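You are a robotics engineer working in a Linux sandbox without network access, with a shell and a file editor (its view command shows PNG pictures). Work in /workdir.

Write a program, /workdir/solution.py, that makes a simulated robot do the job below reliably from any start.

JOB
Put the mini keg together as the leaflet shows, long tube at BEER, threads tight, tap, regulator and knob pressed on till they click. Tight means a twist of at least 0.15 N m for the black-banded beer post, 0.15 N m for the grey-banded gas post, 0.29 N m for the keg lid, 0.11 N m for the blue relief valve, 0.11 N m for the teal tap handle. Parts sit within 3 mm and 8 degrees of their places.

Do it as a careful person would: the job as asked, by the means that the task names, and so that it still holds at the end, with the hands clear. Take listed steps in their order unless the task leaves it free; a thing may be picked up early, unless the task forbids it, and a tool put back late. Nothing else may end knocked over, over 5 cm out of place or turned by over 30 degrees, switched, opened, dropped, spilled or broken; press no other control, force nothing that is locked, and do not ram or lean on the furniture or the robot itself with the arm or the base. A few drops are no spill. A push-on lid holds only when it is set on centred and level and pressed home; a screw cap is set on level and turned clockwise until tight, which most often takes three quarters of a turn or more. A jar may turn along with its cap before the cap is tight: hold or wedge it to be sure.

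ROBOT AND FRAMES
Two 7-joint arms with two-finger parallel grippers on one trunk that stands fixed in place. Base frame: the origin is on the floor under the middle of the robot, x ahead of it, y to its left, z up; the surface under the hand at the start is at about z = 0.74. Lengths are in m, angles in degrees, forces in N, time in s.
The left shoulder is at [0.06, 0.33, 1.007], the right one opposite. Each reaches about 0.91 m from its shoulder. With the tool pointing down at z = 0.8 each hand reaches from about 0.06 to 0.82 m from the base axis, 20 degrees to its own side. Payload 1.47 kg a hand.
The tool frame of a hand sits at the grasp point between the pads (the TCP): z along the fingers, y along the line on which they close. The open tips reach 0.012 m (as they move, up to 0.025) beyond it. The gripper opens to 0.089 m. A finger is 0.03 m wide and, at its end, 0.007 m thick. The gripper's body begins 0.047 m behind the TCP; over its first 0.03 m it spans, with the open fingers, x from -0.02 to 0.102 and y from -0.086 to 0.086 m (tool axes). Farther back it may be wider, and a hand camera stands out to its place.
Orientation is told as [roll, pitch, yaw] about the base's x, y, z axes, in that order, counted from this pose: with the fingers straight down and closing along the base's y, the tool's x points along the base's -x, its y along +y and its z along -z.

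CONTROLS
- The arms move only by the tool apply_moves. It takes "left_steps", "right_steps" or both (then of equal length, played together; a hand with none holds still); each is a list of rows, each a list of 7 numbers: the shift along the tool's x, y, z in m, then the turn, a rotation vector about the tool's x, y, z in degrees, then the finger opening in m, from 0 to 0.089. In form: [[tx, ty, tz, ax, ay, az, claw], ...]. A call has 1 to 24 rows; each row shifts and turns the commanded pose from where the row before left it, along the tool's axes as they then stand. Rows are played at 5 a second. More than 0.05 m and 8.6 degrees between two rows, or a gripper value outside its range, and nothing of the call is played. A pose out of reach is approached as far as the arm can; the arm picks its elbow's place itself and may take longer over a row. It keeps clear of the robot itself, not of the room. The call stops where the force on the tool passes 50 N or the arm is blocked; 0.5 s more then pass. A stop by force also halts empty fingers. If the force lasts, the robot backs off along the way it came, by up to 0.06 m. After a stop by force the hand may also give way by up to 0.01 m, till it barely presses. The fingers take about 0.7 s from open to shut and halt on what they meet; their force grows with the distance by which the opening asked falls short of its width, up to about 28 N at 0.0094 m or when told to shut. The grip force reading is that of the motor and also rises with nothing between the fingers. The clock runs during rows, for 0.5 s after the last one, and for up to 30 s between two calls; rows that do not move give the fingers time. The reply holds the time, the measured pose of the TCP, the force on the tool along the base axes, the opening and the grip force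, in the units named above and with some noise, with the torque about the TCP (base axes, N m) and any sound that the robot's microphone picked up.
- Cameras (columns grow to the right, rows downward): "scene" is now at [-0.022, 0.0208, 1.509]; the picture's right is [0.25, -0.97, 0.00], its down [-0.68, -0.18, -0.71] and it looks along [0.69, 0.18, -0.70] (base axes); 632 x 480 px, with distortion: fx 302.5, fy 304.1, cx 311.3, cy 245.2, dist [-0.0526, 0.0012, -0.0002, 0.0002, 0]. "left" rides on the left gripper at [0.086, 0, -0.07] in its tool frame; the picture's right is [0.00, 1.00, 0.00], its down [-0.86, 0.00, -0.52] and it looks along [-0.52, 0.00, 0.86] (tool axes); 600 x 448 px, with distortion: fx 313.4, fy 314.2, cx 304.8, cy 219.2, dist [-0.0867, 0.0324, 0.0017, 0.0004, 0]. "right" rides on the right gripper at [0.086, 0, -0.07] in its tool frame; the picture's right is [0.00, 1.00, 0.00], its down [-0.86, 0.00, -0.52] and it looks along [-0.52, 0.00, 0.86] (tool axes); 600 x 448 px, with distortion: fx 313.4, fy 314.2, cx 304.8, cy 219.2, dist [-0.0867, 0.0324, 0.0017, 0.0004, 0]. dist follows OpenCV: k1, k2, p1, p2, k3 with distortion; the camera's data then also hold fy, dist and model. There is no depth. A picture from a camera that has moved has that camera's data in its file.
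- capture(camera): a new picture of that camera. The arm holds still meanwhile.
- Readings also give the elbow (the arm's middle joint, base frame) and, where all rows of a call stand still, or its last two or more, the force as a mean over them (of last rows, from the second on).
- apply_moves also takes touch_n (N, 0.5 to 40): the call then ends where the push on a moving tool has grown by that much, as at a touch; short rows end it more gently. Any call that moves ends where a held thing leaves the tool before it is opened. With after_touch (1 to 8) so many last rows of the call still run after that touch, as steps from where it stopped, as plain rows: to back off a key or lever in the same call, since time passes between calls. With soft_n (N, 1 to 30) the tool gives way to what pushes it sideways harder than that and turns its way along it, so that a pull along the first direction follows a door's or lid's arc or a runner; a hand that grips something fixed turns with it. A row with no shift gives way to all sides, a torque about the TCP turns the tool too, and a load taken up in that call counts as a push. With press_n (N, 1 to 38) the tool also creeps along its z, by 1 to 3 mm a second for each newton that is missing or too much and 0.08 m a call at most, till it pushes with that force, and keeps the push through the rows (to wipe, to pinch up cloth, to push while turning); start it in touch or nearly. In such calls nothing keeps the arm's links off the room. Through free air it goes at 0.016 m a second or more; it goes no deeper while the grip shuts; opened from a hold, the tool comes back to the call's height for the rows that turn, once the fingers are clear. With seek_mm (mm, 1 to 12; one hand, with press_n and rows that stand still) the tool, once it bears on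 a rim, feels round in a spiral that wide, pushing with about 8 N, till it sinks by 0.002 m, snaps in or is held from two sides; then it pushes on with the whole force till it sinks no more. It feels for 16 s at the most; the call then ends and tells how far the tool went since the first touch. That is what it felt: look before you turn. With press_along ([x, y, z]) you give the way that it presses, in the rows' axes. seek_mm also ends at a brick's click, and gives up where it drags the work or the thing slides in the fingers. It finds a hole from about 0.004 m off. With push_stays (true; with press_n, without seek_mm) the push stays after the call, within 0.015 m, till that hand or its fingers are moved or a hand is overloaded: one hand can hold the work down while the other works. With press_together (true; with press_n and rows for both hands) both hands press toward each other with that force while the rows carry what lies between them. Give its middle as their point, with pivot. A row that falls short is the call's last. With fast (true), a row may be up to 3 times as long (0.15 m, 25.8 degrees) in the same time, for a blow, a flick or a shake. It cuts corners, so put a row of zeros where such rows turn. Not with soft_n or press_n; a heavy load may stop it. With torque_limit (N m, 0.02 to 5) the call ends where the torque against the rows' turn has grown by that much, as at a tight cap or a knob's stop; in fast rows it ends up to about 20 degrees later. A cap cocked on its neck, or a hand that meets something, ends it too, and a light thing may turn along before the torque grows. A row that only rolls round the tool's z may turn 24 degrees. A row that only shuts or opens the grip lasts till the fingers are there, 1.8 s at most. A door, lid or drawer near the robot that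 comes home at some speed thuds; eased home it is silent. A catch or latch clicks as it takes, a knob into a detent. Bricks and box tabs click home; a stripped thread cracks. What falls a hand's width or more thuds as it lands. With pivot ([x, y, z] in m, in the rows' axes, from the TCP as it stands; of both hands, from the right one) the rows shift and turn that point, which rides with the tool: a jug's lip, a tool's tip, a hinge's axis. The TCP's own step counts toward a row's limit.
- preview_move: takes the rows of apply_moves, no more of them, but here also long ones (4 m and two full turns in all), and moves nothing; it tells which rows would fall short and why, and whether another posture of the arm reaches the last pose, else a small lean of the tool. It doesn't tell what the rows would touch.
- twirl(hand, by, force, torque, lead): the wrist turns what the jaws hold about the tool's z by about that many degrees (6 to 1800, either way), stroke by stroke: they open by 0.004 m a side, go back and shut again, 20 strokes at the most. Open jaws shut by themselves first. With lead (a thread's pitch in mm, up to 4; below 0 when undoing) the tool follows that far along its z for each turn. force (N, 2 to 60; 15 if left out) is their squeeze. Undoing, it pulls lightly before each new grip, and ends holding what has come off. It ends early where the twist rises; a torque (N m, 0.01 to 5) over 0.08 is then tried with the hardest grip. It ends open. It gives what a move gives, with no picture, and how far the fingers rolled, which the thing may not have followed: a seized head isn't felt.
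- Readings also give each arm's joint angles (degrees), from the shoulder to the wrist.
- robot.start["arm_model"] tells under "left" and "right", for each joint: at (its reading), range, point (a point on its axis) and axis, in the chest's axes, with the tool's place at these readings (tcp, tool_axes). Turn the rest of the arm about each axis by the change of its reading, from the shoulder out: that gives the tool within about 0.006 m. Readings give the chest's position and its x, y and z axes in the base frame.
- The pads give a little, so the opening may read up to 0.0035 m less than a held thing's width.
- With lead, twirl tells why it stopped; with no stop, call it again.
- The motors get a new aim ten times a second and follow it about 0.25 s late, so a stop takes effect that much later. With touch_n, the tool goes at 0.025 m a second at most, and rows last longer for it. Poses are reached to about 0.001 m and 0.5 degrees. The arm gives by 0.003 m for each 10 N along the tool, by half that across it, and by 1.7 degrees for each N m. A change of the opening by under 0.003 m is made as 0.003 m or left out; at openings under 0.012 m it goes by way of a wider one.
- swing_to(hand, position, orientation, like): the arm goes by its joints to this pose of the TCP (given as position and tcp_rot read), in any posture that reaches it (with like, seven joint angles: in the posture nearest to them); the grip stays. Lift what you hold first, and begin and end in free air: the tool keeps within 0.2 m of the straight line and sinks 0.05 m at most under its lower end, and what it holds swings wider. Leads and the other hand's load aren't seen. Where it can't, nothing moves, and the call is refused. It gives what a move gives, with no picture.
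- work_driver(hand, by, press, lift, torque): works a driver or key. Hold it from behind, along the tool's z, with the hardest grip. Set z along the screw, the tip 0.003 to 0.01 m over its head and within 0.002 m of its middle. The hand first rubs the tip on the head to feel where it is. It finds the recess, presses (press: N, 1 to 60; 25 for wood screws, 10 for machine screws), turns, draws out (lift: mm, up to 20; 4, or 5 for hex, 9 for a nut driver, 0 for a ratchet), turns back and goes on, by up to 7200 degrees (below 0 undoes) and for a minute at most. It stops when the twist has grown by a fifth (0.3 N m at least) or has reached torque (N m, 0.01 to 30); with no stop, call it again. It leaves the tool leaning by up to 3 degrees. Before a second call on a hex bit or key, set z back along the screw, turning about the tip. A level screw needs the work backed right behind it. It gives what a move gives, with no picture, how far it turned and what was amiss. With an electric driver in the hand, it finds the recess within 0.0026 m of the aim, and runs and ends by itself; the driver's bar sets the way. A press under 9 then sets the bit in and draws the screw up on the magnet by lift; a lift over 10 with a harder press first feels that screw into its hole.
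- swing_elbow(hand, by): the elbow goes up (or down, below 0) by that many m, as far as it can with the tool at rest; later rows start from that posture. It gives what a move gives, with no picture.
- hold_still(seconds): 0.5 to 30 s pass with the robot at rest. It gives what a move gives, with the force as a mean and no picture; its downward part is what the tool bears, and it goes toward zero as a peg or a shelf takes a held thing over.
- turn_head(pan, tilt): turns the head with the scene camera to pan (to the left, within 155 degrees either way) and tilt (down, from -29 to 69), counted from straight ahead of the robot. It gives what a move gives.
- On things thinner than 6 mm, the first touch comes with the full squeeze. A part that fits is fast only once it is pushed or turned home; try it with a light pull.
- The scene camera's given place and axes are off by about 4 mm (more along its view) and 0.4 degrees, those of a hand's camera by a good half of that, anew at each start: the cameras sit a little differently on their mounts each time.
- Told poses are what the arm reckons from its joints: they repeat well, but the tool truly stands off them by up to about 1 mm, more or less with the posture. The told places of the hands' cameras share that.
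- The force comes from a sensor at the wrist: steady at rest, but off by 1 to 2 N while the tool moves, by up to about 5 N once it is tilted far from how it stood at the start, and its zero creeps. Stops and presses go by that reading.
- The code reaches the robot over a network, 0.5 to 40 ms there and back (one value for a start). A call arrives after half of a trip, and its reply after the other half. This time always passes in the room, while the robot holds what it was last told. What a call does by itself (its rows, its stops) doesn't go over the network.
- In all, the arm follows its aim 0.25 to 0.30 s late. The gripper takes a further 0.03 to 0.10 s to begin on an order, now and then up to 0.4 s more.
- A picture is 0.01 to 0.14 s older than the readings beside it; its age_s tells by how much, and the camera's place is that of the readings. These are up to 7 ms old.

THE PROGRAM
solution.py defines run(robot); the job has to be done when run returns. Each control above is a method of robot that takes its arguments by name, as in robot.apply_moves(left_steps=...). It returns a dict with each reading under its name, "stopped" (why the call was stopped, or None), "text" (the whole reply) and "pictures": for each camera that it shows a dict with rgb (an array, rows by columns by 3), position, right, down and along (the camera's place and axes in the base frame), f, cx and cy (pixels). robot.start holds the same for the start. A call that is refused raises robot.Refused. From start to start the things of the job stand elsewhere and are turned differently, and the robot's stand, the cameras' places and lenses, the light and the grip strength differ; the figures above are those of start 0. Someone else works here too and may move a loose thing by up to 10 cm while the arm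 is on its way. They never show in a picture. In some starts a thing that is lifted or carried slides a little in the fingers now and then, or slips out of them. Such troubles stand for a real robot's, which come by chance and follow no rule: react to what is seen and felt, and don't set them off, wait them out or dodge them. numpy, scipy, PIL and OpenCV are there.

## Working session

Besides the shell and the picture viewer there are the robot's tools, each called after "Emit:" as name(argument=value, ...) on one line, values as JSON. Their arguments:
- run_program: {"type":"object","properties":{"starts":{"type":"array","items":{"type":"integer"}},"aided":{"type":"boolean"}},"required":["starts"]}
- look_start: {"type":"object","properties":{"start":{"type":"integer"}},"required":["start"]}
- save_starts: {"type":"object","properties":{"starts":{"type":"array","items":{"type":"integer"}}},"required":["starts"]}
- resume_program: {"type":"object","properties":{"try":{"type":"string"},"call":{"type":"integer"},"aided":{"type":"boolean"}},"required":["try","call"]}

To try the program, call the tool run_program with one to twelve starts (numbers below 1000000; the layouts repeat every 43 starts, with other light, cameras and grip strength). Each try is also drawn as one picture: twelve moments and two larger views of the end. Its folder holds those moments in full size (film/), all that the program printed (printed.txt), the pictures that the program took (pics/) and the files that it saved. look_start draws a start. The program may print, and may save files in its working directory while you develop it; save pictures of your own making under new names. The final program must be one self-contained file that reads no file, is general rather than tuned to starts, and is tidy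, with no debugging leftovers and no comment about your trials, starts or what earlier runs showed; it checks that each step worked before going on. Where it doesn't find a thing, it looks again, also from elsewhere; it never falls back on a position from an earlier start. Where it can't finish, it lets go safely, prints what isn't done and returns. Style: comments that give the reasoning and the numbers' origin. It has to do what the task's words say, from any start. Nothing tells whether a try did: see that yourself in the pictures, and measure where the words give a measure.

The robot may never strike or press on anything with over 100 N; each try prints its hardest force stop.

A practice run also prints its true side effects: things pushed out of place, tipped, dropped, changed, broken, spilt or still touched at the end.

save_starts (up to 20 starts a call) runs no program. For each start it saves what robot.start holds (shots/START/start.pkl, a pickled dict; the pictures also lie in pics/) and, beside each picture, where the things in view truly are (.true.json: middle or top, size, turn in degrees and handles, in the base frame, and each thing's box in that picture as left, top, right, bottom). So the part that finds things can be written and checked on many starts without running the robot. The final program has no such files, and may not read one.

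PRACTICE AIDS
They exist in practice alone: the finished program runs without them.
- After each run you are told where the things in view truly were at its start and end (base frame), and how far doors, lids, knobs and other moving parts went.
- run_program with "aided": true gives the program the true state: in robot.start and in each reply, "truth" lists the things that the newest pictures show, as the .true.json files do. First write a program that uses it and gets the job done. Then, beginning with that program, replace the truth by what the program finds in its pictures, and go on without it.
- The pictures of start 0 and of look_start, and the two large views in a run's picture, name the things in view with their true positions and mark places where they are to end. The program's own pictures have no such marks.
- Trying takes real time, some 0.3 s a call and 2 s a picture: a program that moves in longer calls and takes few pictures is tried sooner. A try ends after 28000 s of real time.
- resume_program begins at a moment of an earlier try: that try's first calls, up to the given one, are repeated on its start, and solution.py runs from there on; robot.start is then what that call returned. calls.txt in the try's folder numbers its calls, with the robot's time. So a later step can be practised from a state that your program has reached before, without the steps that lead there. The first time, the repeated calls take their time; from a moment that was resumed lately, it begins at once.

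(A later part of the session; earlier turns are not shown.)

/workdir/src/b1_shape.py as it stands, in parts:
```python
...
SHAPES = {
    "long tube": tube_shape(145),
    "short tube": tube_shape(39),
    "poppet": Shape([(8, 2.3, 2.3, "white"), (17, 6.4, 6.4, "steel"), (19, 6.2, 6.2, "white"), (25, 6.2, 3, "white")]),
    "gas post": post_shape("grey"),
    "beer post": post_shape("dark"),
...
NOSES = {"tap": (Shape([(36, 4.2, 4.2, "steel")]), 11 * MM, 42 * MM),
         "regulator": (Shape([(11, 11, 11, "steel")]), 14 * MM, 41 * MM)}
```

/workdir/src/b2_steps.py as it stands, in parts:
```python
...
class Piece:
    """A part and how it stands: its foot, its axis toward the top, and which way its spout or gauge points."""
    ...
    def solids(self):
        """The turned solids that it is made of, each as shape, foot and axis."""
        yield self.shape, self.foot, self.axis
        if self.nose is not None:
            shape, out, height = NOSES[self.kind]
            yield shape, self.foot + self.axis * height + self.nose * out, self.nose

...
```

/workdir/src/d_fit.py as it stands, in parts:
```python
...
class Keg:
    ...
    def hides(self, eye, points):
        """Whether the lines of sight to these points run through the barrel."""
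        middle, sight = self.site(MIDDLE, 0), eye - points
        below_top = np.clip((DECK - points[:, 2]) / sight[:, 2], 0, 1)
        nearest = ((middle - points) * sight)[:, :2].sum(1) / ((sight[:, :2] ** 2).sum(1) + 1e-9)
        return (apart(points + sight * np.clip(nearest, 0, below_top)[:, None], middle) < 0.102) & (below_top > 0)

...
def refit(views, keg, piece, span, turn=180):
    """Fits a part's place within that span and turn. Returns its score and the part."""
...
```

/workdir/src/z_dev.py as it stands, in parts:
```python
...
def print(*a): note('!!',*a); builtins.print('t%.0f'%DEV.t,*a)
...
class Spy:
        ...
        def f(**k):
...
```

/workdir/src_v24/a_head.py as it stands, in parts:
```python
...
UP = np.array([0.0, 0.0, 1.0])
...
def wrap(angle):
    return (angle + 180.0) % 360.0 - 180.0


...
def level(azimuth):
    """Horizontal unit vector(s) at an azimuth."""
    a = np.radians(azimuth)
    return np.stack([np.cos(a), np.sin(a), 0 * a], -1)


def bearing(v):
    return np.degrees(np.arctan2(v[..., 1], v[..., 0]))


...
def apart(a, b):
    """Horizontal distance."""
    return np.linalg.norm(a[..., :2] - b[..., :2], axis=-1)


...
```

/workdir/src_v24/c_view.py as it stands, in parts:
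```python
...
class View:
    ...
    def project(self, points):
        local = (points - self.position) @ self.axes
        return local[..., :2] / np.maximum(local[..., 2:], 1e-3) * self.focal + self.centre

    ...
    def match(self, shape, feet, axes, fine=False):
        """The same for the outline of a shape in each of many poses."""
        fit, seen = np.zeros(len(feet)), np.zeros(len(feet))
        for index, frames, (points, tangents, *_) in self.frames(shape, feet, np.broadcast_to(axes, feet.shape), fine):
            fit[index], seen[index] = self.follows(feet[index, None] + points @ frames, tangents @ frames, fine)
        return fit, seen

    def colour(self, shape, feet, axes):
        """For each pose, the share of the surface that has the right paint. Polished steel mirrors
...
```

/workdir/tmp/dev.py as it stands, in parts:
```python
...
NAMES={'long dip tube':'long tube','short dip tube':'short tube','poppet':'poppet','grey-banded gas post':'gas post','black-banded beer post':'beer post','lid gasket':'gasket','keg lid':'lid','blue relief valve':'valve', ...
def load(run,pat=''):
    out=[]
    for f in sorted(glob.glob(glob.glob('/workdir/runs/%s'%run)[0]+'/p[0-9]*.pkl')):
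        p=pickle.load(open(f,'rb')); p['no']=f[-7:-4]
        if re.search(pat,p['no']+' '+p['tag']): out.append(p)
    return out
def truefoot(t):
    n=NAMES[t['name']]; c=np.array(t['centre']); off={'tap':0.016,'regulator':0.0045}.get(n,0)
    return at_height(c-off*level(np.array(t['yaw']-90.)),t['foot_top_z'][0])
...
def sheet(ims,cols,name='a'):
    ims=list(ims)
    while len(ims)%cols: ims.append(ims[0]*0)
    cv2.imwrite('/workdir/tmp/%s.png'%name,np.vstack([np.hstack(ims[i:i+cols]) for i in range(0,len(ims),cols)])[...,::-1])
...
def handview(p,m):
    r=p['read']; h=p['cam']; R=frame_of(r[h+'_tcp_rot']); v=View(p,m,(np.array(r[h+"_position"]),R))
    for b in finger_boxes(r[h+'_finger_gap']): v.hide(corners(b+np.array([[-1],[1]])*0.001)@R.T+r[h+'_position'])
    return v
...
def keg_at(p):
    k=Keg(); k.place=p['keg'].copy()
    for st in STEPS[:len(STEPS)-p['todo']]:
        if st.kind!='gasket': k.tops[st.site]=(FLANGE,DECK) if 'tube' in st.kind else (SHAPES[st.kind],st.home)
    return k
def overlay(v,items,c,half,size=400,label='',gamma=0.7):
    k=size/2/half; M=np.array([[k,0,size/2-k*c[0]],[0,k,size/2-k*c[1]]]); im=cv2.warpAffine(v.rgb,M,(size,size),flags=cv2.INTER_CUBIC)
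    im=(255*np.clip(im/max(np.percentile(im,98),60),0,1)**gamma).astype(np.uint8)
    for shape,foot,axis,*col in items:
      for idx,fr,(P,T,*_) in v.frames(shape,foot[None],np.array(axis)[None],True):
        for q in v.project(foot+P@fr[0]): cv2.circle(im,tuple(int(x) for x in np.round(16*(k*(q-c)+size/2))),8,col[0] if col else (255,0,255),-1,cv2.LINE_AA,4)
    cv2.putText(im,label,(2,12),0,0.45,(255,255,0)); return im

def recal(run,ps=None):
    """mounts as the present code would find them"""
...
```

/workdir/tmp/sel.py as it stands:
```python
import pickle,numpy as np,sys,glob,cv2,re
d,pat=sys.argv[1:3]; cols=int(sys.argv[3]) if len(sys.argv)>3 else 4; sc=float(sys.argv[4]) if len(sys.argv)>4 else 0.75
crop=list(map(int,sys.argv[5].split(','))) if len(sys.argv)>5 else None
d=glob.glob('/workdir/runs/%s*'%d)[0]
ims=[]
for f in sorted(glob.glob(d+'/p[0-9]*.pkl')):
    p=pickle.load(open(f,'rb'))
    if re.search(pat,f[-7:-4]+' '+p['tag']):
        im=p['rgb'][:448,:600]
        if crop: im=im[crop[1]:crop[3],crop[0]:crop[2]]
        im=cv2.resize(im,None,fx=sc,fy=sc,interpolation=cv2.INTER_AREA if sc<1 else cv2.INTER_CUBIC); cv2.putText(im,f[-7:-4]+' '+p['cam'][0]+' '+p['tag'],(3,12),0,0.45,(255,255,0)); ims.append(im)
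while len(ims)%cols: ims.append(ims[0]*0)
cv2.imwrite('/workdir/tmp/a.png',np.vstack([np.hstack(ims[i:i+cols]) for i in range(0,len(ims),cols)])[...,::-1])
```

```bash
cd /workdir; for s in 3 13; do echo "=== $s"; awk 'NR>38' runs/026_start$s/log.txt | cut -c1-220 | head -110; done
```

```text
=== 3
#37 t61.7 r fly n20 fast=1.0 0.3857 0.2213 0.7965 h37.3 t-0.1 F-0.1,0.1,0.2  g72.0/0 q3=18 q7=30 
#38   pic 016 approach gasket
      confirm err [0.  0.7 0. ] nose None moved 0.0
#39 t64.1 r descend n9 touch_=5.0 0.3855 0.2214 0.7615 h37.3 t-0.1 F-0.1,0.0,0.0  g72.0/0 q3=17 q7=31 
#40 t65.3 r grasp n1  0.3859 0.2216 0.7625 h37.3 t0.0 F0.6,0.2,2.3  g52.4/1 q3=17 q7=31 
#41 t66.2 r rise n2  0.3857 0.2215 0.7965 h37.3 t-0.1 F-0.2,0.3,0.2  g52.0/0 q3=17 q7=30 
#42 t69.6 r fly n14  0.5213 0.0280 0.9863 h37.6 t-0.0 F-0.1,0.3,-0.2  g52.0/0 q3=15 q7=4 
#43   pic 017 sight gasket
      sight: in hand moved [0. 0. 0.] lean -0.0 0.0 keg moved [0. 0.] site [0.3 0.2] 
#44 t71.9 r set_on n8  0.5508 0.0512 0.9447 h37.7 t-0.0 F-0.2,0.1,0.0  g52.0/0 q3=15 q7=5 
#45 t74.8 r lower n12 touch_=7.0 0.5515 0.0517 0.9227 h37.7 t-0.0 F0.0,0.3,0.0  g52.0/0 q3=14 q7=5 
      SET True aim err [-0.8  0.3] foot z 0.9002
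#46 t76.0 r release n1  0.5515 0.0517 0.9227 h37.7 t-0.0 F-0.1,0.3,0.0  g68.1/0 q3=14 q7=5 
#47 t76.9 r rise n2  0.5512 0.0510 0.9578 h37.7 t-0.0 F-0.1,0.4,-0.3  g68.1/0 q3=15 q7=5 
#48 t79.1 r fly n8 fast=1.0 0.4897 0.0504 1.0353 h0.0 t20.2 F-0.1,-0.1,0.1  g0.0/22 q3=11 q7=55 
#49   pic 018 view_keg gasket
      keg [0.5504 0.0511 0.0219] err [0.4 1.1] yaw -90.0
      CHECK gasket [0.5 0.5 0. ] 0.45
#50 t81.5 r fly n7 fast=1.0 0.5505 0.0510 0.9662 h37.5 t-0.2 F0.0,0.1,0.0  g60.5/0 q3=14 q7=4 
#51 t84.1 r descend n10 touch_=5.0 0.5504 0.0513 0.9313 h37.5 t-0.2 F-0.1,0.1,-0.2  g60.5/0 q3=14 q7=5 
#52 t85.5 r grasp n1  0.5507 0.0505 0.9314 h37.4 t0.0 F-1.0,-2.1,0.5  g46.5/27 q3=14 q7=5 
#53 t87.3 r make_room n6  0.5509 0.0505 0.9315 h37.2 t-0.1 F1.5,-1.4,-15.3  g46.5/28 q3=14 q7=5 
#54 t90.2 r make_room n12  0.5326 0.0271 0.9459 h37.6 t1.7 F4.2,10.2,-1.6  g46.0/27 q3=14 q7=2 
#55 t91.8 r make_room n5  0.5340 0.0287 0.9447 h37.7 t2.3 F6.6,11.7,4.6  g46.0/27 q3=14 q7=3 
#56 t93.4 r release n1  0.5337 0.0285 0.9452 h37.8 t2.4 F0.1,0.1,-0.2  g55.9/0 q3=14 q7=2 
#57 t94.4 r rise n2  0.5317 0.0174 0.9656 h37.3 t0.3 F0.0,0.4,-0.3  g55.9/0 q3=14 q7=3 
#58 t96.3 r fly n7 fast=1.0 0.4705 0.0182 1.0349 h0.1 t20.2 F-0.2,-0.2,0.2  g0.0/22 q3=14 q7=53 
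#59   pic 019 view_keg long tube
      keg [0.5425 0.0475 4.5219] err [1.5 0.5] yaw -86.0
#60 t99.9 r fly n13 fast=1.0 0.3388 -0.5803 1.1007 h-29.9 t0.0 F-0.1,0.2,0.0  g0.0/23 q3=-38 q7=4 
#61 t101.3 l swing_elbow n0 by=0.3 0.3399 0.5797 1.0997 h29.8 t-0.1 F0.2,0.2,-0.8  g0.0/23 q3=-13 q7=-8 
#62 t104.8 l fly n14 fast=1.0 0.7667 0.4031 0.8202 h7.5 t0.1 F-0.3,0.2,-0.4  g38.9/0 q3=1 q7=2 
#63   pic 020 approach long tube
      confirm err [-0.7 -0.7  0. ] nose None moved 0.0
#64 t107.6 l descend n11 touch_=5.0 0.7652 0.3998 0.7755 h7.5 t0.1 F0.0,0.1,-0.1  g38.9/0 q3=1 q7=2 
#65 t108.8 l grasp n1  0.7652 0.3998 0.7754 h7.5 t0.1 F0.0,0.6,-0.1  g26.9/28 q3=1 q7=2 
#66 t109.7 l rise n2  0.7651 0.3996 0.8105 h7.5 t0.0 F0.2,0.7,-0.6  g26.9/28 q3=1 q7=2 
#67 t115.3 l fly n24  0.4009 -0.0601 1.0192 h-63.8 t-33.2 F0.4,0.4,-0.6  g26.5/28 q3=14 q7=-10 
#68 t117.7 l fly n9  0.4091 -0.1100 0.8251 h-67.7 t-34.9 F0.9,0.5,-0.4  g26.5/28 q3=13 q7=-9 
#69 t119.4 l exp n3  0.4092 -0.1100 0.8252 h-67.7 t-34.9 F0.8,0.4,0.0  g84.4/0 q3=13 q7=-9 
#70 t120.5 l rise n2  0.4093 -0.1097 0.8595 h-67.7 t-34.8 F0.3,0.7,0.2  g84.4/0 q3=13 q7=-10 
#71 t125.2 l fly n17 fast=1.0 0.3396 0.5800 1.1003 h30.2 t-0.1 F0.0,0.2,-0.4  g84.4/0 q3=-26 q7=-2 
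#72 t129.2 r fly n17 fast=1.0 0.6950 -0.0186 0.8447 h-61.1 t-4.8 F0.1,0.6,0.0  g40.7/0 q3=-9 q7=82 
#73   pic 021 approach long tube
      confirm err [0. 0. 0.] nose 0.0 moved 0.0
#74 t132.7 r descend n14 touch_=5.0 0.6941 -0.0186 0.7837 h-61.1 t-4.8 F-0.1,0.1,0.0  g40.5/0 q3=-8 q7=81 
#75 t133.6 r grasp n1  0.6941 -0.0186 0.7838 h-61.1 t-4.8 F-0.4,0.0,0.3  g26.9/28 q3=-8 q7=81 
#76 t134.6 r rise n2  0.6946 -0.0186 0.8187 h-61.1 t-4.8 F-0.1,0.5,-0.7  g26.9/28 q3=-8 q7=81 
#77 t140.2 r fly n24  0.3437 0.1027 1.0203 h66.6 t-32.0 F0.2,-0.1,-1.0  g26.9/28 q3=13 q7=-5 
#78 t142.7 r fly n10  0.3382 0.1615 0.8250 h81.8 t-34.7 F-0.1,0.5,-1.1  g26.9/28 q3=14 q7=-12 
#79 t144.3 r exp n3  0.3382 0.1616 0.8253 h81.8 t-34.6 F-0.2,0.6,-0.3  g84.4/0 q3=14 q7=-12 
#80 t145.3 r rise n2  0.3386 0.1613 0.8650 h81.7 t-34.6 F-0.1,0.2,-0.7  g84.4/0 q3=13 q7=-14 
#81 t150.2 r fly n18 fast=1.0 0.7070 -0.2566 0.8437 h-80.0 t-0.0 F0.1,0.4,0.3  g42.3/0 q3=-18 q7=79 
#82   pic 022 approach long tube
!! CONFIRM FAILED regulator
      confirm err [0. 0. 0.] nose 0.0 moved 0.0
#83 t153.9 r descend n15 touch_=5.0 0.7076 -0.2562 0.7824 h-80.0 t-0.1 F-0.1,0.1,0.3  g42.3/0 q3=-17 q7=78 
#84 t155.1 r grasp n1  0.7077 -0.2563 0.7825 h-80.0 t-0.0 F-0.1,0.2,0.4  g27.6/28 q3=-17 q7=78 
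#85 t156.0 r rise n2  0.7071 -0.2566 0.8172 h-80.0 t-0.0 F0.1,0.4,-1.1  g27.6/28 q3=-18 q7=79 
#86 t161.6 r fly n24  0.4395 -0.1094 0.9098 h34.8 t-34.0 F-4.9,-2.7,1.3  g27.6/28 q3=6 q7=-1 row 24: the force on the tool passed its limit at 50 N (the readings are from after the stop) stops so far: 1, the hardest at 5
!! regulator the arm was stopped on its way
#87 t167.0 r fly n24  0.7059 -0.2570 0.8090 h-80.0 t0.5 F-0.1,0.1,-0.8  g27.6/28 q3=-16 q7=80  stops so far: 1, the hardest at 50 N
#88 t170.8 r lower n18 touch_=2.5 0.7064 -0.2576 0.7827 h-80.0 t0.5 F-0.1,0.4,0.4  g27.6/28 q3=-16 q7=79 row 16:  stops so far: 1, the hardest at 50 N
#89 t171.7 r release n1  0.7064 -0.2576 0.7826 h-80.0 t0.5 F-0.3,0.4,0.3  g38.4/0 q3=-16 q7=79  stops so far: 1, the hardest at 50 N
#90 t173.1 r rise n4  0.7064 -0.2572 0.8426 h-80.0 t0.5 F0.0,0.1,0.1  g38.4/0 q3=-16 q7=80  stops so far: 1, the hardest at 50 N
#91 t174.0 r let_go n1  0.7066 -0.2571 0.8431 h-80.0 t0.5 F0.0,0.1,0.2  g50.4/0 q3=-16 q7=80  stops so far: 1, the hardest at 50 N
#92 t175.2 r rise n3  0.7063 -0.2578 0.8834 h-80.0 t0.5 F0.1,0.2,0.0  g50.4/0 q3=-17 q7=80  stops so far: 1, the hardest at 50 N
#93 t180.4 r fly n20 fast=1.0 0.5680 -0.1395 0.8040 h105.2 t55.0 F0.0,0.1,0.5  g72.5/0 q3=28 q7=-131  stops so far: 1, the hardest at 50 N
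#94   pic 023 approach long tube
!! CONFIRM FAILED lid
      confirm err [0. 0. 0.] nose None moved 0.0
#95 t182.8 r descend n9 touch_=5.0 0.5676 -0.1394 0.7697 h105.1 t55.1 F0.4,0.0,0.7  g72.5/0 q3=27 q7=-132  stops so far: 1, the hardest at 50 N
#96 t184.5 r grasp n1  0.5677 -0.1394 0.7698 h105.2 t55.1 F0.3,0.1,0.8  g58.0/28 q3=27 q7=-132  stops so far: 1, the hardest at 50 N
#97 t185.6 r rise n2  0.5677 -0.1392 0.8046 h105.1 t55.1 F0.0,-0.1,-0.6  g58.0/28 q3=26 q7=-131  stops so far: 1, the hardest at 50 N
#98 t190.8 r fly n24  0.4801 -0.1300 0.9101 h50.1 t-34.4 F-0.1,-2.3,0.5  g58.0/28 q3=27 q7=-9 row 23: the force on the tool passed its limit at 50 N (the readings are from after the stop) stops so far: 2, the hardest at 
!! lid the arm was stopped on its way
#99 t196.0 r fly n23  0.5670 -0.1397 0.7982 h105.2 t54.7 F0.0,0.3,-0.6  g58.0/28 q3=29 q7=-129  stops so far: 2, the hardest at 50 N
#100 t200.1 r lower n18 touch_=2.5 0.5665 -0.1387 0.7700 h105.2 t54.8 F0.1,0.2,0.5  g58.0/28 q3=28 q7=-131 row 18:  stops so far: 2, the hardest at 50 N
#101 t201.1 r release n1  0.5664 -0.1386 0.7700 h105.2 t54.8 F0.2,0.0,0.2  g67.6/0 q3=28 q7=-131  stops so far: 2, the hardest at 50 N
#102 t202.0 r rise n2  0.5666 -0.1386 0.8050 h105.2 t54.7 F-0.1,-0.1,0.4  g67.6/0 q3=30 q7=-129  stops so far: 2, the hardest at 50 N
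#103 t203.0 r let_go n1  0.5669 -0.1387 0.8051 h105.2 t54.6 F0.1,0.2,0.4  g79.6/0 q3=30 q7=-129  stops so far: 2, the hardest at 50 N
#104 t204.1 r rise n3  0.5668 -0.1390 0.8456 h105.1 t54.5 F0.2,0.0,0.7  g79.6/0 q3=31 q7=-127  stops so far: 2, the hardest at 50 N
#105 t208.5 r fly n16 fast=1.0 0.3392 -0.5813 1.0987 h-30.0 t-0.0 F0.1,0.1,0.0  g79.6/0 q3=30 q7=-23  stops so far: 2, the hardest at 50 N
#106 t212.7 l fly n19 fast=1.0 0.3517 -0.1198 1.0999 h37.2 t51.2 F0.6,-0.1,0.8  g42.1/0 q3=52 q7=121  stops so far: 2, the hardest at 50 N
#107 t213.7 l swing_elbow n0 by=0.3 0.3520 -0.1198 1.1004 h37.1 t51.2 F0.6,-0.5,0.5  g42.1/0 q3=46 q7=120  stops so far: 2, the hardest at 50 N
#108 t215.0 l fly n13  0.3517 -0.1364 1.0130 h37.3 t52.1 F0.8,0.0,0.7  g42.1/0 q3=43 q7=129  stops so far: 2, the hardest at 50 N
!! knob the arm fell short
#109 t216.7 l let_go n1  0.3517 -0.1364 1.0130 h37.3 t52.1 F0.6,0.1,0.7  g54.1/0 q3=43 q7=129  stops so far: 2, the hardest at 50 N
#110 t217.9 l rise n3  0.3520 -0.1370 1.0536 h37.2 t52.3 F0.9,-0.2,0.5  g54.1/0 q3=43 q7=124  stops so far: 2, the hardest at 50 N
#111 t219.3 l swing_elbow n0 by=0.3 0.3518 -0.1370 1.0533 h37.2 t52.4 F0.5,-0.2,0.4  g54.1/0 q3=43 q7=124  stops so far: 2, the hardest at 50 N
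#112 t220.0 l fly n15 fast=1.0 0.3519 -0.1368 1.0644 h37.3 t52.3 F0.6,-0.2,0.6  g54.1/0 q3=46 q7=123  stops so far: 2, the hardest at 50 N
#113 t220.9 l swing_elbow n0 by=0.3 0.3519 -0.1366 1.0643 h37.2 t52.3 F0.7,-0.2,0.8  g54.1/0 q3=46 q7=123  stops so far: 2, the hardest at 50 N
#114 t226.2 l fly n24  0.3392 0.5799 1.1000 h30.1 t0.0 F0.5,-0.5,0.4  g54.1/0 q3=-47 q7=11  stops so far: 2, the hardest at 50 N
#115 t227.2 l fly n2  0.3390 0.5799 1.0999 h30.1 t0.0 F0.2,0.1,-0.3  g54.1/0 q3=-47 q7=12  stops so far: 2, the hardest at 50 N
#116 t230.9 r fly n16 fast=1.0 0.6637 -0.1028 0.8329 h22.4 t0.1 F-0.1,0.1,-0.1  g39.6/0 q3=54 q7=21  stops so far: 2, the hardest at 50 N
#117   pic 024 approach long tube
      confirm err [-0.7 -0.7  0. ] nose None moved 0.0
#118 t233.6 r descend n10 touch_=5.0 0.6631 -0.1033 0.7891 h22.5 t-0.0 F-0.1,0.2,-0.1  g39.6/0 q3=51 q7=22  stops so far: 2, the hardest at 50 N
#119 t234.5 r grasp n1  0.6631 -0.1033 0.7892 h22.5 t-0.0 F0.1,0.3,0.2  g25.3/28 q3=51 q7=22  stops so far: 2, the hardest at 50 N
#120 t235.5 r rise n2  0.6633 -0.1040 0.8237 h22.5 t-0.4 F0.0,-0.1,-1.0  g25.3/28 q3=52 q7=20  stops so far: 2, the hardest at 50 N
#121 t236.7 r swing_elbow n0 by=0.3 0.6633 -0.1036 0.8244 h22.5 t-0.2 F0.3,0.3,-0.4  g25.3/28 q3=26 q7=9  stops so far: 2, the hardest at 50 N
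#122 t240.5 r fly n18  0.4434 -0.1115 0.9001 h43.5 t-32.2 F-1.5,-1.9,2.1  g25.3/28 q3=30 q7=0 row 16: the force on the tool passed its limit at 50 N (the readings are from after the stop) stops so far: 3, the hardest at 
!! handle the arm was stopped on its way
#123 t244.2 r fly n16  0.6628 -0.1023 0.8188 h22.7 t-0.5 F0.1,0.1,-0.3  g25.3/28 q3=23 q7=8  stops so far: 3, the hardest at 50 N
#124 t248.2 r lower n18 touch_=2.5 0.6633 -0.1023 0.7894 h22.7 t-0.5 F0.1,0.4,0.2  g25.3/28 q3=22 q7=8 row 17:  stops so far: 3, the hardest at 50 N
#125 t249.1 r release n1  0.6633 -0.1024 0.7893 h22.7 t-0.5 F-0.1,0.2,0.0  g35.7/0 q3=22 q7=8  stops so far: 3, the hardest at 50 N
#126 t250.3 r rise n3  0.6633 -0.1018 0.8338 h22.7 t-0.6 F-0.1,0.4,-0.3  g35.7/0 q3=22 q7=8  stops so far: 3, the hardest at 50 N
#127 t251.2 r let_go n1  0.6633 -0.1016 0.8338 h22.7 t-0.6 F-0.1,0.4,-0.2  g47.6/0 q3=22 q7=8  stops so far: 3, the hardest at 50 N
#128 t252.4 r rise n3  0.6630 -0.1019 0.8732 h22.7 t-0.5 F-0.2,0.3,-0.5  g47.6/0 q3=23 q7=7  stops so far: 3, the hardest at 50 N
#129 t256.9 r fly n16 fast=1.0 0.3392 -0.5796 1.0998 h-30.2 t-0.1 F0.0,0.2,-0.2  g47.6/0 q3=-7 q7=-9  stops so far: 3, the hardest at 50 N
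=== 13
      confirm err [0.7 0.  0. ] nose None moved 0.0
#37 t57.4 l descend n10 touch_=5.0 0.4681 -0.1073 0.7622 h-30.1 t-0.1 F0.3,0.2,0.4  g72.0/0 q3=14 q7=25 
#38 t58.6 l grasp n1  0.4683 -0.1074 0.7627 h-30.1 t-0.1 F0.8,0.8,1.7  g52.4/1 q3=14 q7=25 
#39 t59.5 l rise n2  0.4673 -0.1070 0.7966 h-30.1 t-0.1 F0.5,-0.1,0.4  g52.9/1 q3=15 q7=24 
#40 t62.9 l fly n14  0.5673 0.0698 0.9862 h-30.1 t-0.1 F0.3,-0.3,0.5  g52.1/0 q3=12 q7=-0 
#41   pic 017 sight gasket
      sight: in hand moved [0. 0. 0.] lean 0.0 -0.0 keg moved [ 0.4 -0.4] site [-0.  -0.3] 
#42 t65.2 l set_on n8  0.6001 0.0499 0.9445 h-30.1 t-0.1 F0.5,0.1,0.4  g52.1/0 q3=12 q7=1 
#43 t68.1 l lower n12 touch_=7.0 0.6005 0.0498 0.9226 h-30.1 t-0.1 F0.2,0.1,0.4  g52.1/0 q3=11 q7=1 
      SET True aim err [-0.2 -0.2] foot z 0.8999
#44 t69.2 l release n1  0.6005 0.0498 0.9226 h-30.1 t-0.1 F0.4,0.1,0.5  g68.0/0 q3=11 q7=1 
#45 t70.2 l rise n2  0.6002 0.0501 0.9575 h-30.1 t-0.1 F0.6,0.1,0.0  g68.0/0 q3=12 q7=1 
#46 t72.3 l fly n8 fast=1.0 0.5392 0.0499 1.0355 h-0.0 t20.0 F-0.2,0.3,0.3  g0.0/16 q3=10 q7=41 
#47   pic 018 view_keg gasket
      keg [0.6005 0.0513 0.0627] err [0.5 1.3] yaw -90.0
      CHECK gasket [0. 0. 2.] 0.41
#48 t74.6 l fly n7 fast=1.0 0.6008 0.0514 0.9669 h-30.0 t0.2 F0.3,-0.3,0.7  g60.5/0 q3=11 q7=0 
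#49 t77.2 l descend n10 touch_=5.0 0.6007 0.0512 0.9307 h-30.0 t0.1 F0.3,0.2,0.6  g60.5/0 q3=10 q7=1 
#50 t78.7 l grasp n1  0.6003 0.0503 0.9311 h-30.2 t0.1 F0.7,-3.3,0.5  g46.5/28 q3=11 q7=0 
#51 t80.4 l make_room n6  0.6004 0.0504 0.9311 h-30.3 t-0.2 F3.1,-4.9,-8.5  g46.5/28 q3=11 q7=0 
#52 t83.4 l make_room n12  0.5842 0.0247 0.9319 h-29.7 t-0.5 F4.7,4.7,-7.4  g46.5/28 q3=11 q7=4 
#53 t84.9 l make_room n5  0.5841 0.0247 0.9319 h-29.7 t-0.3 F-0.5,7.1,3.2  g46.5/28 q3=11 q7=4 
#54 t86.3 l release n1  0.5841 0.0248 0.9318 h-29.8 t-0.3 F0.6,0.5,0.4  g56.0/0 q3=11 q7=4 
#55 t87.2 l rise n2  0.5817 0.0185 0.9661 h-29.8 t-0.2 F0.3,0.0,-0.1  g56.0/0 q3=12 q7=4 
#56 t89.2 l fly n7 fast=1.0 0.5203 0.0180 1.0351 h-0.1 t20.1 F-0.1,0.3,0.6  g0.0/22 q3=10 q7=46 
#57   pic 019 view_keg long tube
      keg [0.5871 0.0232 0.5627] err [ 3.1 -1.8] yaw -88.0
#58 t92.7 l fly n12 fast=1.0 0.5715 0.3504 0.8192 h14.8 t-0.1 F0.3,-0.1,0.3  g38.9/0 q3=-8 q7=9 
#59   pic 020 approach long tube
      confirm err [-0.7  0.7  0. ] nose None moved 0.0
#60 t95.3 l descend n10 touch_=5.0 0.5713 0.3512 0.7752 h14.8 t-0.1 F0.4,0.3,0.5  g38.9/0 q3=-8 q7=8 
#61 t96.5 l grasp n1  0.5712 0.3511 0.7752 h14.8 t-0.1 F0.3,0.1,0.6  g26.3/28 q3=-7 q7=8 
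#62 t97.4 l rise n2  0.5712 0.3507 0.8104 h14.8 t-0.1 F0.3,0.2,0.0  g26.3/28 q3=-8 q7=9 
#63 t103.8 l fly n24  0.3987 -0.0864 0.9374 h-41.6 t-35.0 F1.1,0.6,-0.4  g26.3/28 q3=13 q7=12 
#64 t105.3 l fly n5  0.4123 -0.1028 0.8241 h-42.1 t-35.2 F1.0,0.8,0.3  g26.3/28 q3=12 q7=11 
#65 t107.8 l exp n3  0.4122 -0.1031 0.8236 h-42.1 t-35.1 F1.1,1.0,0.4  g84.3/0 q3=12 q7=11 
#66 t108.8 l rise n2  0.4124 -0.1035 0.8535 h-42.0 t-35.0 F0.8,0.7,-0.1  g84.3/0 q3=12 q7=11 
#67 t113.7 l fly n17 fast=1.0 0.3388 0.5802 1.1000 h30.0 t0.0 F0.1,0.1,0.6  g84.3/0 q3=-30 q7=-0 
#68 t117.2 r fly n15 fast=1.0 0.6411 -0.1652 0.8434 h26.9 t0.1 F0.0,-0.3,-0.1  g41.7/0 q3=7 q7=-8 
#69   pic 021 approach long tube
      confirm err [ 1.4 -0.7  0. ] nose 0.0 moved 0.0
#70 t120.9 r descend n15 touch_=5.0 0.6426 -0.1659 0.7830 h26.9 t0.1 F-0.3,-0.3,0.0  g41.7/0 q3=7 q7=-8 
#71 t121.8 r grasp n1  0.6422 -0.1659 0.7831 h26.9 t-0.0 F-0.4,-0.2,0.1  g27.7/28 q3=7 q7=-8 
#72 t122.8 r rise n2  0.6416 -0.1661 0.8178 h26.9 t-0.0 F-0.2,-0.1,-0.9  g27.7/28 q3=7 q7=-8 
#73 t126.7 r fly n18  0.5175 -0.1495 0.8906 h52.7 t-25.1 F0.6,-0.3,-1.6  g27.7/28 q3=12 q7=-19 row 17: the force on the tool passed its limit at 57 N (the readings are from after the stop) stops so far: 1, the hardest at
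!! regulator the arm was stopped on its way
#74 t129.9 r fly n13  0.6385 -0.1662 0.8126 h26.6 t-0.6 F-0.1,-0.2,-0.7  g27.7/28 q3=7 q7=-7  stops so far: 1, the hardest at 57 N
#75 t134.0 r lower n18 touch_=2.5 0.6395 -0.1663 0.7832 h26.6 t-0.6 F0.0,-0.2,0.2  g27.7/28 q3=7 q7=-7 row 18:  stops so far: 1, the hardest at 57 N
#76 t134.9 r release n1  0.6394 -0.1663 0.7832 h26.6 t-0.6 F0.0,-0.3,0.0  g38.4/0 q3=7 q7=-7  stops so far: 1, the hardest at 57 N
#77 t136.3 r rise n4  0.6385 -0.1671 0.8431 h26.7 t-0.7 F-0.5,-0.4,-0.2  g38.4/0 q3=8 q7=-8  stops so far: 1, the hardest at 57 N
#78 t137.2 r let_go n1  0.6390 -0.1669 0.8432 h26.7 t-0.6 F-0.1,-0.2,0.0  g50.4/0 q3=8 q7=-8  stops so far: 1, the hardest at 57 N
#79 t138.3 r rise n3  0.6386 -0.1668 0.8837 h26.6 t-0.6 F0.0,-0.3,0.1  g50.4/0 q3=8 q7=-8  stops so far: 1, the hardest at 57 N
#80 t143.0 r fly n15 fast=1.0 0.3405 -0.5811 1.0990 h-29.7 t-0.2 F0.0,-0.3,0.1  g50.4/0 q3=-18 q7=-6  stops so far: 1, the hardest at 57 N
#81 t147.6 l fly n20 fast=1.0 0.4149 -0.2126 0.8039 h22.6 t55.1 F-0.4,1.4,0.2  g41.7/0 q3=126 q7=102  stops so far: 1, the hardest at 57 N
#82   pic 022 approach long tube
      confirm err [0.7 0.7 0. ] nose None moved 0.0
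#83 t150.0 l descend n9 touch_=5.0 0.4171 -0.2116 0.7697 h22.6 t55.1 F-0.4,1.4,0.5  g41.7/0 q3=127 q7=104  stops so far: 1, the hardest at 57 N
#84 t151.0 l grasp n1  0.4169 -0.2116 0.7697 h22.6 t55.1 F-0.2,1.1,0.2  g27.2/28 q3=127 q7=104  stops so far: 1, the hardest at 57 N
#85 t151.9 l rise n2  0.4170 -0.2117 0.8041 h22.5 t54.8 F-0.7,1.4,0.1  g27.2/28 q3=125 q7=101  stops so far: 1, the hardest at 57 N
#86 t153.5 l swing_elbow n0 by=0.3 0.4169 -0.2118 0.8052 h22.5 t54.9 F0.0,1.4,0.3  g27.2/28 q3=174 q7=124  stops so far: 1, the hardest at 57 N
#87 t156.8 l untwist n13  0.4136 -0.2084 1.1699 h22.4 t55.1 F-0.5,1.6,0.4  g27.2/28 q3=147 q7=84  stops so far: 1, the hardest at 57 N
#88 t160.5 l swing_to n0 positi=[0.34 0.58 1.17],orient=[   0.    0. -150.],like=[-42. -10.   0.  90.   0. 100.   0.] 0.3393 0.5805 1.1700 h29.9 t0.1 F0.4,0.1,0.3  g27.2/28 q3=-5 q7=-11  stops so far: 1, the hardest at 5
#89 t165.9 l fly n24  0.4156 -0.0478 1.0151 h-70.2 t-35.3 F0.9,0.8,0.4  g27.2/28 q3=34 q7=-12  stops so far: 1, the hardest at 57 N
#90 t167.8 l fly n7  0.4471 -0.0826 0.8249 h-70.3 t-34.9 F0.8,0.7,0.3  g26.9/28 q3=34 q7=-9  stops so far: 1, the hardest at 57 N
#91 t169.6 l exp n3  0.4472 -0.0826 0.8251 h-70.3 t-34.9 F0.8,0.7,0.3  g84.8/0 q3=34 q7=-9  stops so far: 1, the hardest at 57 N
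#92 t170.5 l rise n2  0.4482 -0.0831 0.8646 h-70.3 t-34.9 F0.6,0.5,0.0  g84.8/0 q3=34 q7=-11  stops so far: 1, the hardest at 57 N
#93 t175.2 l fly n17 fast=1.0 0.3397 0.5809 1.1004 h30.0 t0.2 F0.3,-0.1,0.6  g84.8/0 q3=-4 q7=-11  stops so far: 1, the hardest at 57 N
#94 t179.4 r fly n18 fast=1.0 0.4450 0.0890 0.8362 h157.5 t-10.2 F0.0,0.1,0.1  g39.5/0 q3=19 q7=-90  stops so far: 1, the hardest at 57 N
#95   pic 023 approach long tube
      confirm err [2.1 0.7 0. ] nose None moved 0.0
#96 t182.0 r descend n10 touch_=5.0 0.4475 0.0903 0.7933 h157.4 t-10.2 F0.0,0.0,-0.1  g39.2/0 q3=18 q7=-88  stops so far: 1, the hardest at 57 N
#97 t183.0 r grasp n1  0.4476 0.0904 0.7935 h157.4 t-10.2 F0.0,-0.1,0.4  g25.5/28 q3=18 q7=-88  stops so far: 1, the hardest at 57 N
#98 t183.9 r rise n2  0.4475 0.0901 0.8279 h157.4 t-10.2 F-0.1,-0.2,-0.4  g25.5/28 q3=19 q7=-90  stops so far: 1, the hardest at 57 N
#99 t189.5 r fly n24  0.4320 0.0806 0.9169 h21.4 t-35.1 F0.1,-0.7,-0.1  g25.5/28 q3=6 q7=24  stops so far: 1, the hardest at 57 N
#100 t190.6 r fly n5  0.4357 0.0897 0.8806 h21.7 t-34.5 F-1.2,-0.1,0.7  g25.5/28 q3=6 q7=23 row 3: the force on the tool passed its limit at 50 N (the readings are from after the stop) stops so far: 2, the hardest at 57 
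!! handle the arm was stopped on its way
#101 t196.2 r fly n24  0.4444 0.0905 0.8618 h157.3 t-10.0 F0.0,0.0,-0.4  g25.5/28 q3=22 q7=-91  stops so far: 2, the hardest at 57 N
#102 t197.3 r fly n3  0.4451 0.0904 0.8235 h157.8 t-10.0 F-0.1,-0.2,-0.1  g25.5/28 q3=21 q7=-89  stops so far: 2, the hardest at 57 N
#103 t201.5 r lower n18 touch_=2.5 0.4454 0.0909 0.7936 h157.8 t-10.0 F-0.2,-0.3,0.5  g25.5/28 q3=20 q7=-87 row 18:  stops so far: 2, the hardest at 57 N
#104 t202.4 r release n1  0.4453 0.0908 0.7935 h157.8 t-10.0 F-0.1,-0.2,-0.1  g35.6/0 q3=20 q7=-87  stops so far: 2, the hardest at 57 N
#105 t203.6 r rise n3  0.4453 0.0899 0.8376 h157.8 t-10.0 F-0.3,-0.1,-0.1  g35.6/0 q3=22 q7=-90  stops so far: 2, the hardest at 57 N
#106 t204.5 r let_go n1  0.4453 0.0899 0.8376 h157.8 t-10.0 F-0.2,-0.1,0.0  g47.6/0 q3=22 q7=-90  stops so far: 2, the hardest at 57 N
#107 t205.6 r rise n3  0.4460 0.0893 0.8772 h157.8 t-10.0 F0.1,-0.4,0.0  g47.6/0 q3=23 q7=-92  stops so far: 2, the hardest at 57 N
#108 t209.7 r fly n15 fast=1.0 0.6936 -0.1231 0.8075 h67.4 t0.1 F-0.1,-0.2,0.0  g34.7/0 q3=6 q7=-47  stops so far: 2, the hardest at 57 N
#109   pic 024 approach long tube
      confirm err [0.7 0.  0. ] nose None moved 0.0
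#110 t212.3 r descend n10 touch_=5.0 0.6938 -0.1221 0.7710 h67.4 t0.1 F0.2,-0.3,0.0  g34.7/0 q3=6 q7=-46  stops so far: 2, the hardest at 57 N
#111 t213.3 r grasp n1  0.6938 -0.1221 0.7711 h67.4 t0.1 F0.1,-0.2,0.3  g20.7/28 q3=6 q7=-46  stops so far: 2, the hardest at 57 N
#112 t214.2 r rise n2  0.6935 -0.1225 0.8067 h67.4 t-0.0 F0.1,-0.4,-0.3  g20.7/28 q3=6 q7=-47  stops so far: 2, the hardest at 57 N
#113 t219.5 r fly n23  0.4269 0.0969 0.8247 h67.5 t-35.0 F-0.6,-0.5,2.4  g20.7/28 q3=6 q7=-12  stops so far: 2, the hardest at 57 N
#114 t221.3 r exp n3  0.4252 0.0978 0.8232 h67.9 t-35.1 F-2.5,1.0,-0.7  g84.8/0 q3=6 q7=-12  stops so far: 2, the hardest at 57 N
#115 t222.2 r rise n2  0.4264 0.0968 0.8593 h67.8 t-35.0 F-0.9,0.4,0.5  g85.7/0 q3=6 q7=-14  stops so far: 2, the hardest at 57 N
#116 t226.8 r fly n17 fast=1.0 0.3394 -0.5803 1.0991 h-30.0 t-0.1 F0.1,-0.1,0.2  g85.7/0 q3=-36 q7=3  stops so far: 2, the hardest at 57 N
#117 t230.2 l fly n14 fast=1.0 0.4634 0.2529 0.8203 h-7.8 t0.1 F0.5,0.4,0.6  g38.9/0 q3=24 q7=5  stops so far: 2, the hardest at 57 N
#118   pic 025 approach long tube
      confirm err [-0.7  0.   0. ] nose None moved 0.0
#119 t233.1 l descend n11 touch_=5.0 0.4628 0.2541 0.7759 h-7.8 t0.1 F0.5,-0.1,0.5  g38.9/0 q3=26 q7=11  stops so far: 2, the hardest at 57 N
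#120 t234.2 l grasp n1  0.4629 0.2541 0.7759 h-7.8 t0.1 F0.7,-0.1,0.6  g26.3/28 q3=26 q7=11  stops so far: 2, the hardest at 57 N
#121 t235.1 l rise n2  0.4625 0.2538 0.8105 h-7.7 t0.1 F0.1,0.0,-0.1  g26.3/28 q3=28 q7=6  stops so far: 2, the hardest at 57 N
#122 t238.7 l fly n15  0.4895 0.3510 0.8240 h0.9 t-35.1 F1.2,0.4,0.2  g26.3/28 q3=21 q7=6  stops so far: 2, the hardest at 57 N
#123 t240.3 l exp n3  0.4897 0.3511 0.8242 h0.9 t-35.1 F1.2,0.5,0.9  g85.1/0 q3=21 q7=6  stops so far: 2, the hardest at 57 N
#124 t241.8 l rise n5  0.4898 0.3510 0.9248 h0.8 t-35.0 F1.2,0.3,0.2  g85.1/0 q3=21 q7=4  stops so far: 2, the hardest at 57 N
#125 t244.2 l fly n9 fast=1.0 0.6627 0.1544 1.0231 h0.1 t21.8 F-0.4,0.6,0.3  g0.0/23 q3=25 q7=28  stops so far: 2, the hardest at 57 N
#126   pic 026 sweep long tube
#127 t246.0 l fly n6 fast=1.0 0.6419 0.3645 1.0234 h0.3 t21.9 F-0.3,0.1,0.2  g0.0/23 q3=17 q7=-3  stops so far: 2, the hardest at 57 N
#128   pic 027 sweep long tube
#129 t247.5 l fly n4 fast=1.0 0.5017 0.3631 1.0227 h0.3 t22.0 F-0.5,0.2,0.2  g0.0/23 q3=17 q7=-14  stops so far: 2, the hardest at 57 N
#130   pic 028 sweep long tube
#131 t249.4 l fly n6 fast=1.0 0.4712 0.1230 1.0222 h-0.0 t21.9 F0.0,0.3,0.4  g0.0/23 q3=45 q7=20  stops so far: 2, the hardest at 57 N
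#132   pic 029 sweep long tube
```

```bash
cd /workdir; for s in 25 19; do echo "=== $s"; grep -E "make_room|keg \[|!!|swing_to|untwist" runs/026_start$s/log.txt | cut -c1-200 | head -40; done; python3 tmp/sel.py 026_start3 '02[23] |01[89] ' 2 1
```

```text
=== 25
stock [('long tube', [0.599, 0.302, 0.748], 0), ('poppet', [0.564, 0.212, 0.76], 0), ('short tube', [0.701, 0.251, 0.74], 0), ('poppet', [0.547, 0.167, 0.76], 0), ('gasket', [0.449, 0.272, 0.74], 0), 
      keg [0.5505 0.0014 0.1821] err [0.5 1.4] yaw -90.0
#52 t82.4 l make_room n6  0.5500 0.0007 0.9308 h-37.2 t-0.4 F1.8,-4.6,-9.3  g46.4/28 q3=-6 q7=-5 
#53 t85.3 l make_room n12  0.5828 -0.0125 0.9434 h-37.4 t-0.3 F-11.1,9.4,9.5  g46.1/27 q3=-8 q7=-7 
#54 t86.9 l make_room n5  0.5823 -0.0127 0.9379 h-37.4 t-0.3 F-12.7,10.2,12.4  g46.1/26 q3=-8 q7=-7 
      keg [ 0.5554  0.0052 -3.3179] err [0.4 1.2] yaw -94.0
!! lid the arm fell short
#94 t168.3 l untwist n8  0.3500 -0.3612 1.1698 h-14.9 t55.0 F0.2,0.0,0.4  g42.3/0 q3=148 q7=64 
#95 t172.0 l swing_to n0 positi=[0.34 0.58 1.17],orient=[   0.    0. -150.],like=[-42. -10.   0.  90.   0. 100.   0.] 0.3394 0.5799 1.1696 h30.1 t0.3 F-0.2,0.1,0.1  g42.3/0 q3=-5 q7=-10 
#102 t186.5 l untwist n13  0.5874 -0.2274 1.1682 h-7.6 t49.6 F0.2,-0.1,0.2  g28.1/29 q3=151 q7=49 
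!! knob swing_to was refused: it found no way there; nothing moved
#104 t188.1 l untwist n1  0.5874 -0.2271 1.1704 h-7.6 t49.7 F0.1,0.2,0.5  g28.1/27 q3=151 q7=49 
#108 t192.1 l untwist n1  0.5868 -0.2276 1.1703 h-7.6 t49.8 F0.1,0.3,0.9  g39.9/0 q3=150 q7=49 
#109 t195.8 l swing_to n0 positi=[0.34 0.58 1.17],orient=[   0.    0. -150.],like=[-42. -10.   0.  90.   0. 100.   0.] 0.3393 0.5801 1.1694 h30.2 t0.0 F0.0,0.1,0.3  g39.9/0 q3=-5 q7=-10 
!! handle the arm was stopped on its way
!! valve the arm was stopped on its way
!! beer post the arm was stopped on its way
=== 19
!! LYING short tube [0.702, 0.055, 0.745] 85 MISSED
stock [('long tube', [0.636, 0.22, 0.748], 0), ('poppet', [0.647, 0.125, 0.76], 0), ('poppet', [0.653, 0.077, 0.76], 0), ('gasket', [0.417, 0.093, 0.74], 0), ('beer post', [0.463, 0.165, 0.74], 0), ('
      keg [ 0.548  -0.0998 -1.5059] err [-2.   0.2] yaw -90.0
#52 t84.7 r make_room n6  0.5481 -0.1018 0.9316 h29.7 t-0.3 F5.7,-1.2,-10.4  g46.4/27 q3=4 q7=-4 
#53 t87.7 r make_room n12  0.5798 -0.0928 0.9430 h30.5 t-0.4 F-14.6,1.7,9.5  g46.4/27 q3=5 q7=-6 
#54 t89.2 r make_room n5  0.5783 -0.0919 0.9357 h30.6 t-0.7 F-16.8,2.3,10.4  g46.4/27 q3=5 q7=-6 
      keg [ 0.5516 -0.0953 -3.5059] err [0.6 0.7] yaw -94.0
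!! gas post the arm was stopped on its way
!! lid the lid slipped out
!! knob the arm fell short
!! valve the arm was stopped on its way
```

View /workdir/tmp/a.png

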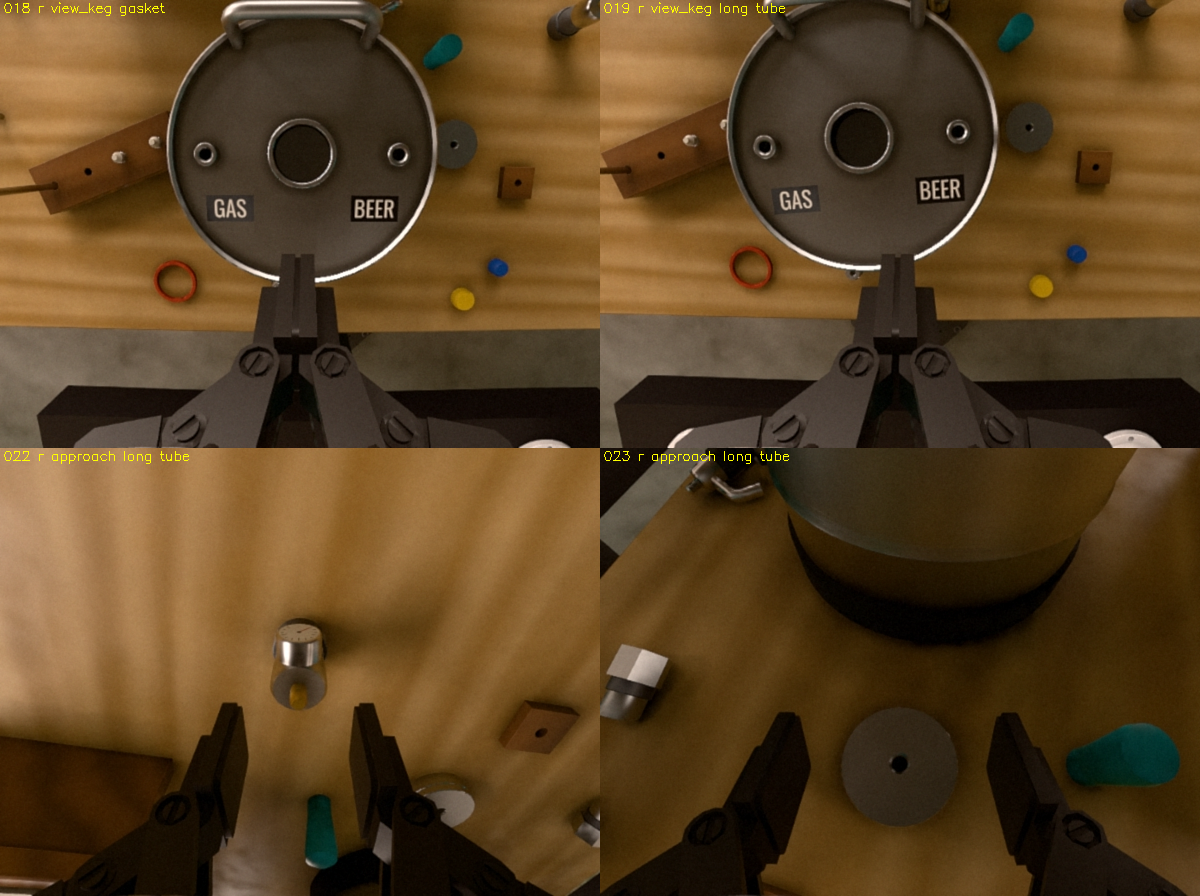

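```bash
cd /workdir; cat > tmp/t40.py <<'E'
exec(open('/workdir/tmp/dev.py').read())
import os
# all confirm pictures: score at truth and after refit
rows=[];ims=[]
for run in sorted(glob.glob('/workdir/runs/02[4-9]_*')):
    run=os.path.basename(run); ps=load(run); M=recal(run,ps) if run<'025' else None
    for p in ps:
        if not p['tag'].startswith('approach'): continue
        v=handview(p,M[p['cam']] if M else p['mount']); keg=keg_at(p)
        ts=[t for t in p['truth'] if t['name'] in NAMES and t['tilt']<5]
        if not ts: continue
        t=min(ts,key=lambda t:np.linalg.norm(np.array(t['centre'])-v.hand[0]))
        if np.linalg.norm(np.array(t['centre'])-v.hand[0])>0.14: continue
        kind=NAMES[t['name']]; f=truefoot(t); nose=level(t['yaw']-90.) if kind in NOSES else None
        s,q=refit([v],keg,Piece(kind,f+[0.003,-0.002,0],UP,nose),0.008)
        e=apart(q.foot,f)*1000; de=0 if nose is None else wrap(bearing(q.nose)-bearing(nose))
        fit,seen=v.match(SHAPES[kind],q.foot[None],UP); col=v.colour(SHAPES[kind],q.foot[None],UP)
        rows.append((kind,s,e,de))
        if s<0.2 or e>2.5 or abs(de)>8:
            print(run,p['no'],kind,'s %.2f fit %.2f seen %.2f col %.2f err %.1f nose %.0f'%(s,fit[0],seen[0],col[0],e,de),keg.hides(v.position,f[None]+0.8*SHAPES[kind].height*UP))
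            ims.append(overlay(v,list(q.solids()),v.project(q.middle),70,280,run+' '+p['no']))
for k in SHAPES:
    r=np.array([x[1:] for x in rows if x[0]==k])
    if len(r): print(k,len(r),'score min %.2f med %.2f'%(r[:,0].min(),np.median(r[:,0])),'err med %.1f max %.1f'%(np.median(r[:,1]),r[:,1].max()))
sheet(ims[:20],5)
E
python3 tmp/t40.py
```

```text
024_start11 066 gas post s 0.46 fit 0.62 seen 1.00 col 0.96 err 2.8 nose 0 [False]
024_start27 052 tap s 0.20 fit 0.35 seen 1.00 col 0.75 err 1.4 nose -4 [False]
024_start27 062 regulator s 0.34 fit 0.61 seen 0.98 col 0.88 err 0.2 nose -88 [False]
024_start5 065 regulator s 0.33 fit 0.59 seen 1.00 col 0.87 err 1.4 nose 180 [False]
024_start9 079 regulator s 0.27 fit 0.69 seen 0.95 col 0.63 err 0.2 nose 148 [False]
025_start25 022 regulator s 0.25 fit 0.63 seen 1.00 col 0.65 err 0.8 nose -96 [False]
025_start3 021 tap s 0.15 fit 0.30 seen 1.00 col 0.51 err 1.2 nose 0 [False]
025_start3 022 regulator s 0.07 fit 0.42 seen 1.00 col 0.24 err 1.3 nose 0 [False]
025_start3 023 lid s 0.02 fit 0.58 seen 1.00 col 0.04 err 0.2 nose 0 [False]
025_start3 026 beer post s 0.19 fit 0.54 seen 1.00 col 0.47 err 1.6 nose 0 [False]
026_start13 021 regulator s 0.36 fit 0.65 seen 1.00 col 0.92 err 1.6 nose -100 [False]
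026_start13 023 handle s 0.56 fit 0.74 seen 1.00 col 0.99 err 3.0 nose 0 [False]
026_start3 021 tap s 0.16 fit 0.30 seen 1.00 col 0.53 err 1.2 nose 0 [False]
026_start3 022 regulator s 0.08 fit 0.45 seen 1.00 col 0.24 err 0.4 nose 0 [False]
026_start3 023 lid s 0.02 fit 0.56 seen 1.00 col 0.05 err 1.3 nose 0 [False]
026_start3 026 beer post s 0.16 fit 0.50 seen 1.00 col 0.42 err 1.4 nose 0 [False]
long tube 8 score min 0.42 med 0.44 err med 1.4 max 1.7
short tube 8 score min 0.28 med 0.35 err med 0.9 max 2.2
poppet 16 score min 0.38 med 0.50 err med 0.9 max 2.2
gas post 22 score min 0.28 med 0.45 err med 1.0 max 2.8
beer post 14 score min 0.16 med 0.34 err med 0.6 max 1.6
gasket 14 score min 0.52 med 0.56 err med 0.9 max 1.3
lid 16 score min 0.02 med 0.49 err med 0.8 max 1.5
valve 12 score min 0.54 med 0.58 err med 0.8 max 1.6
tap 10 score min 0.15 med 0.24 err med 1.1 max 2.2
regulator 14 score min 0.07 med 0.26 err med 0.7 max 1.6
handle 7 score min 0.49 med 0.55 err med 1.5 max 3.0
knob 6 score min 0.56 med 0.61 err med 0.5 max 2.2
```

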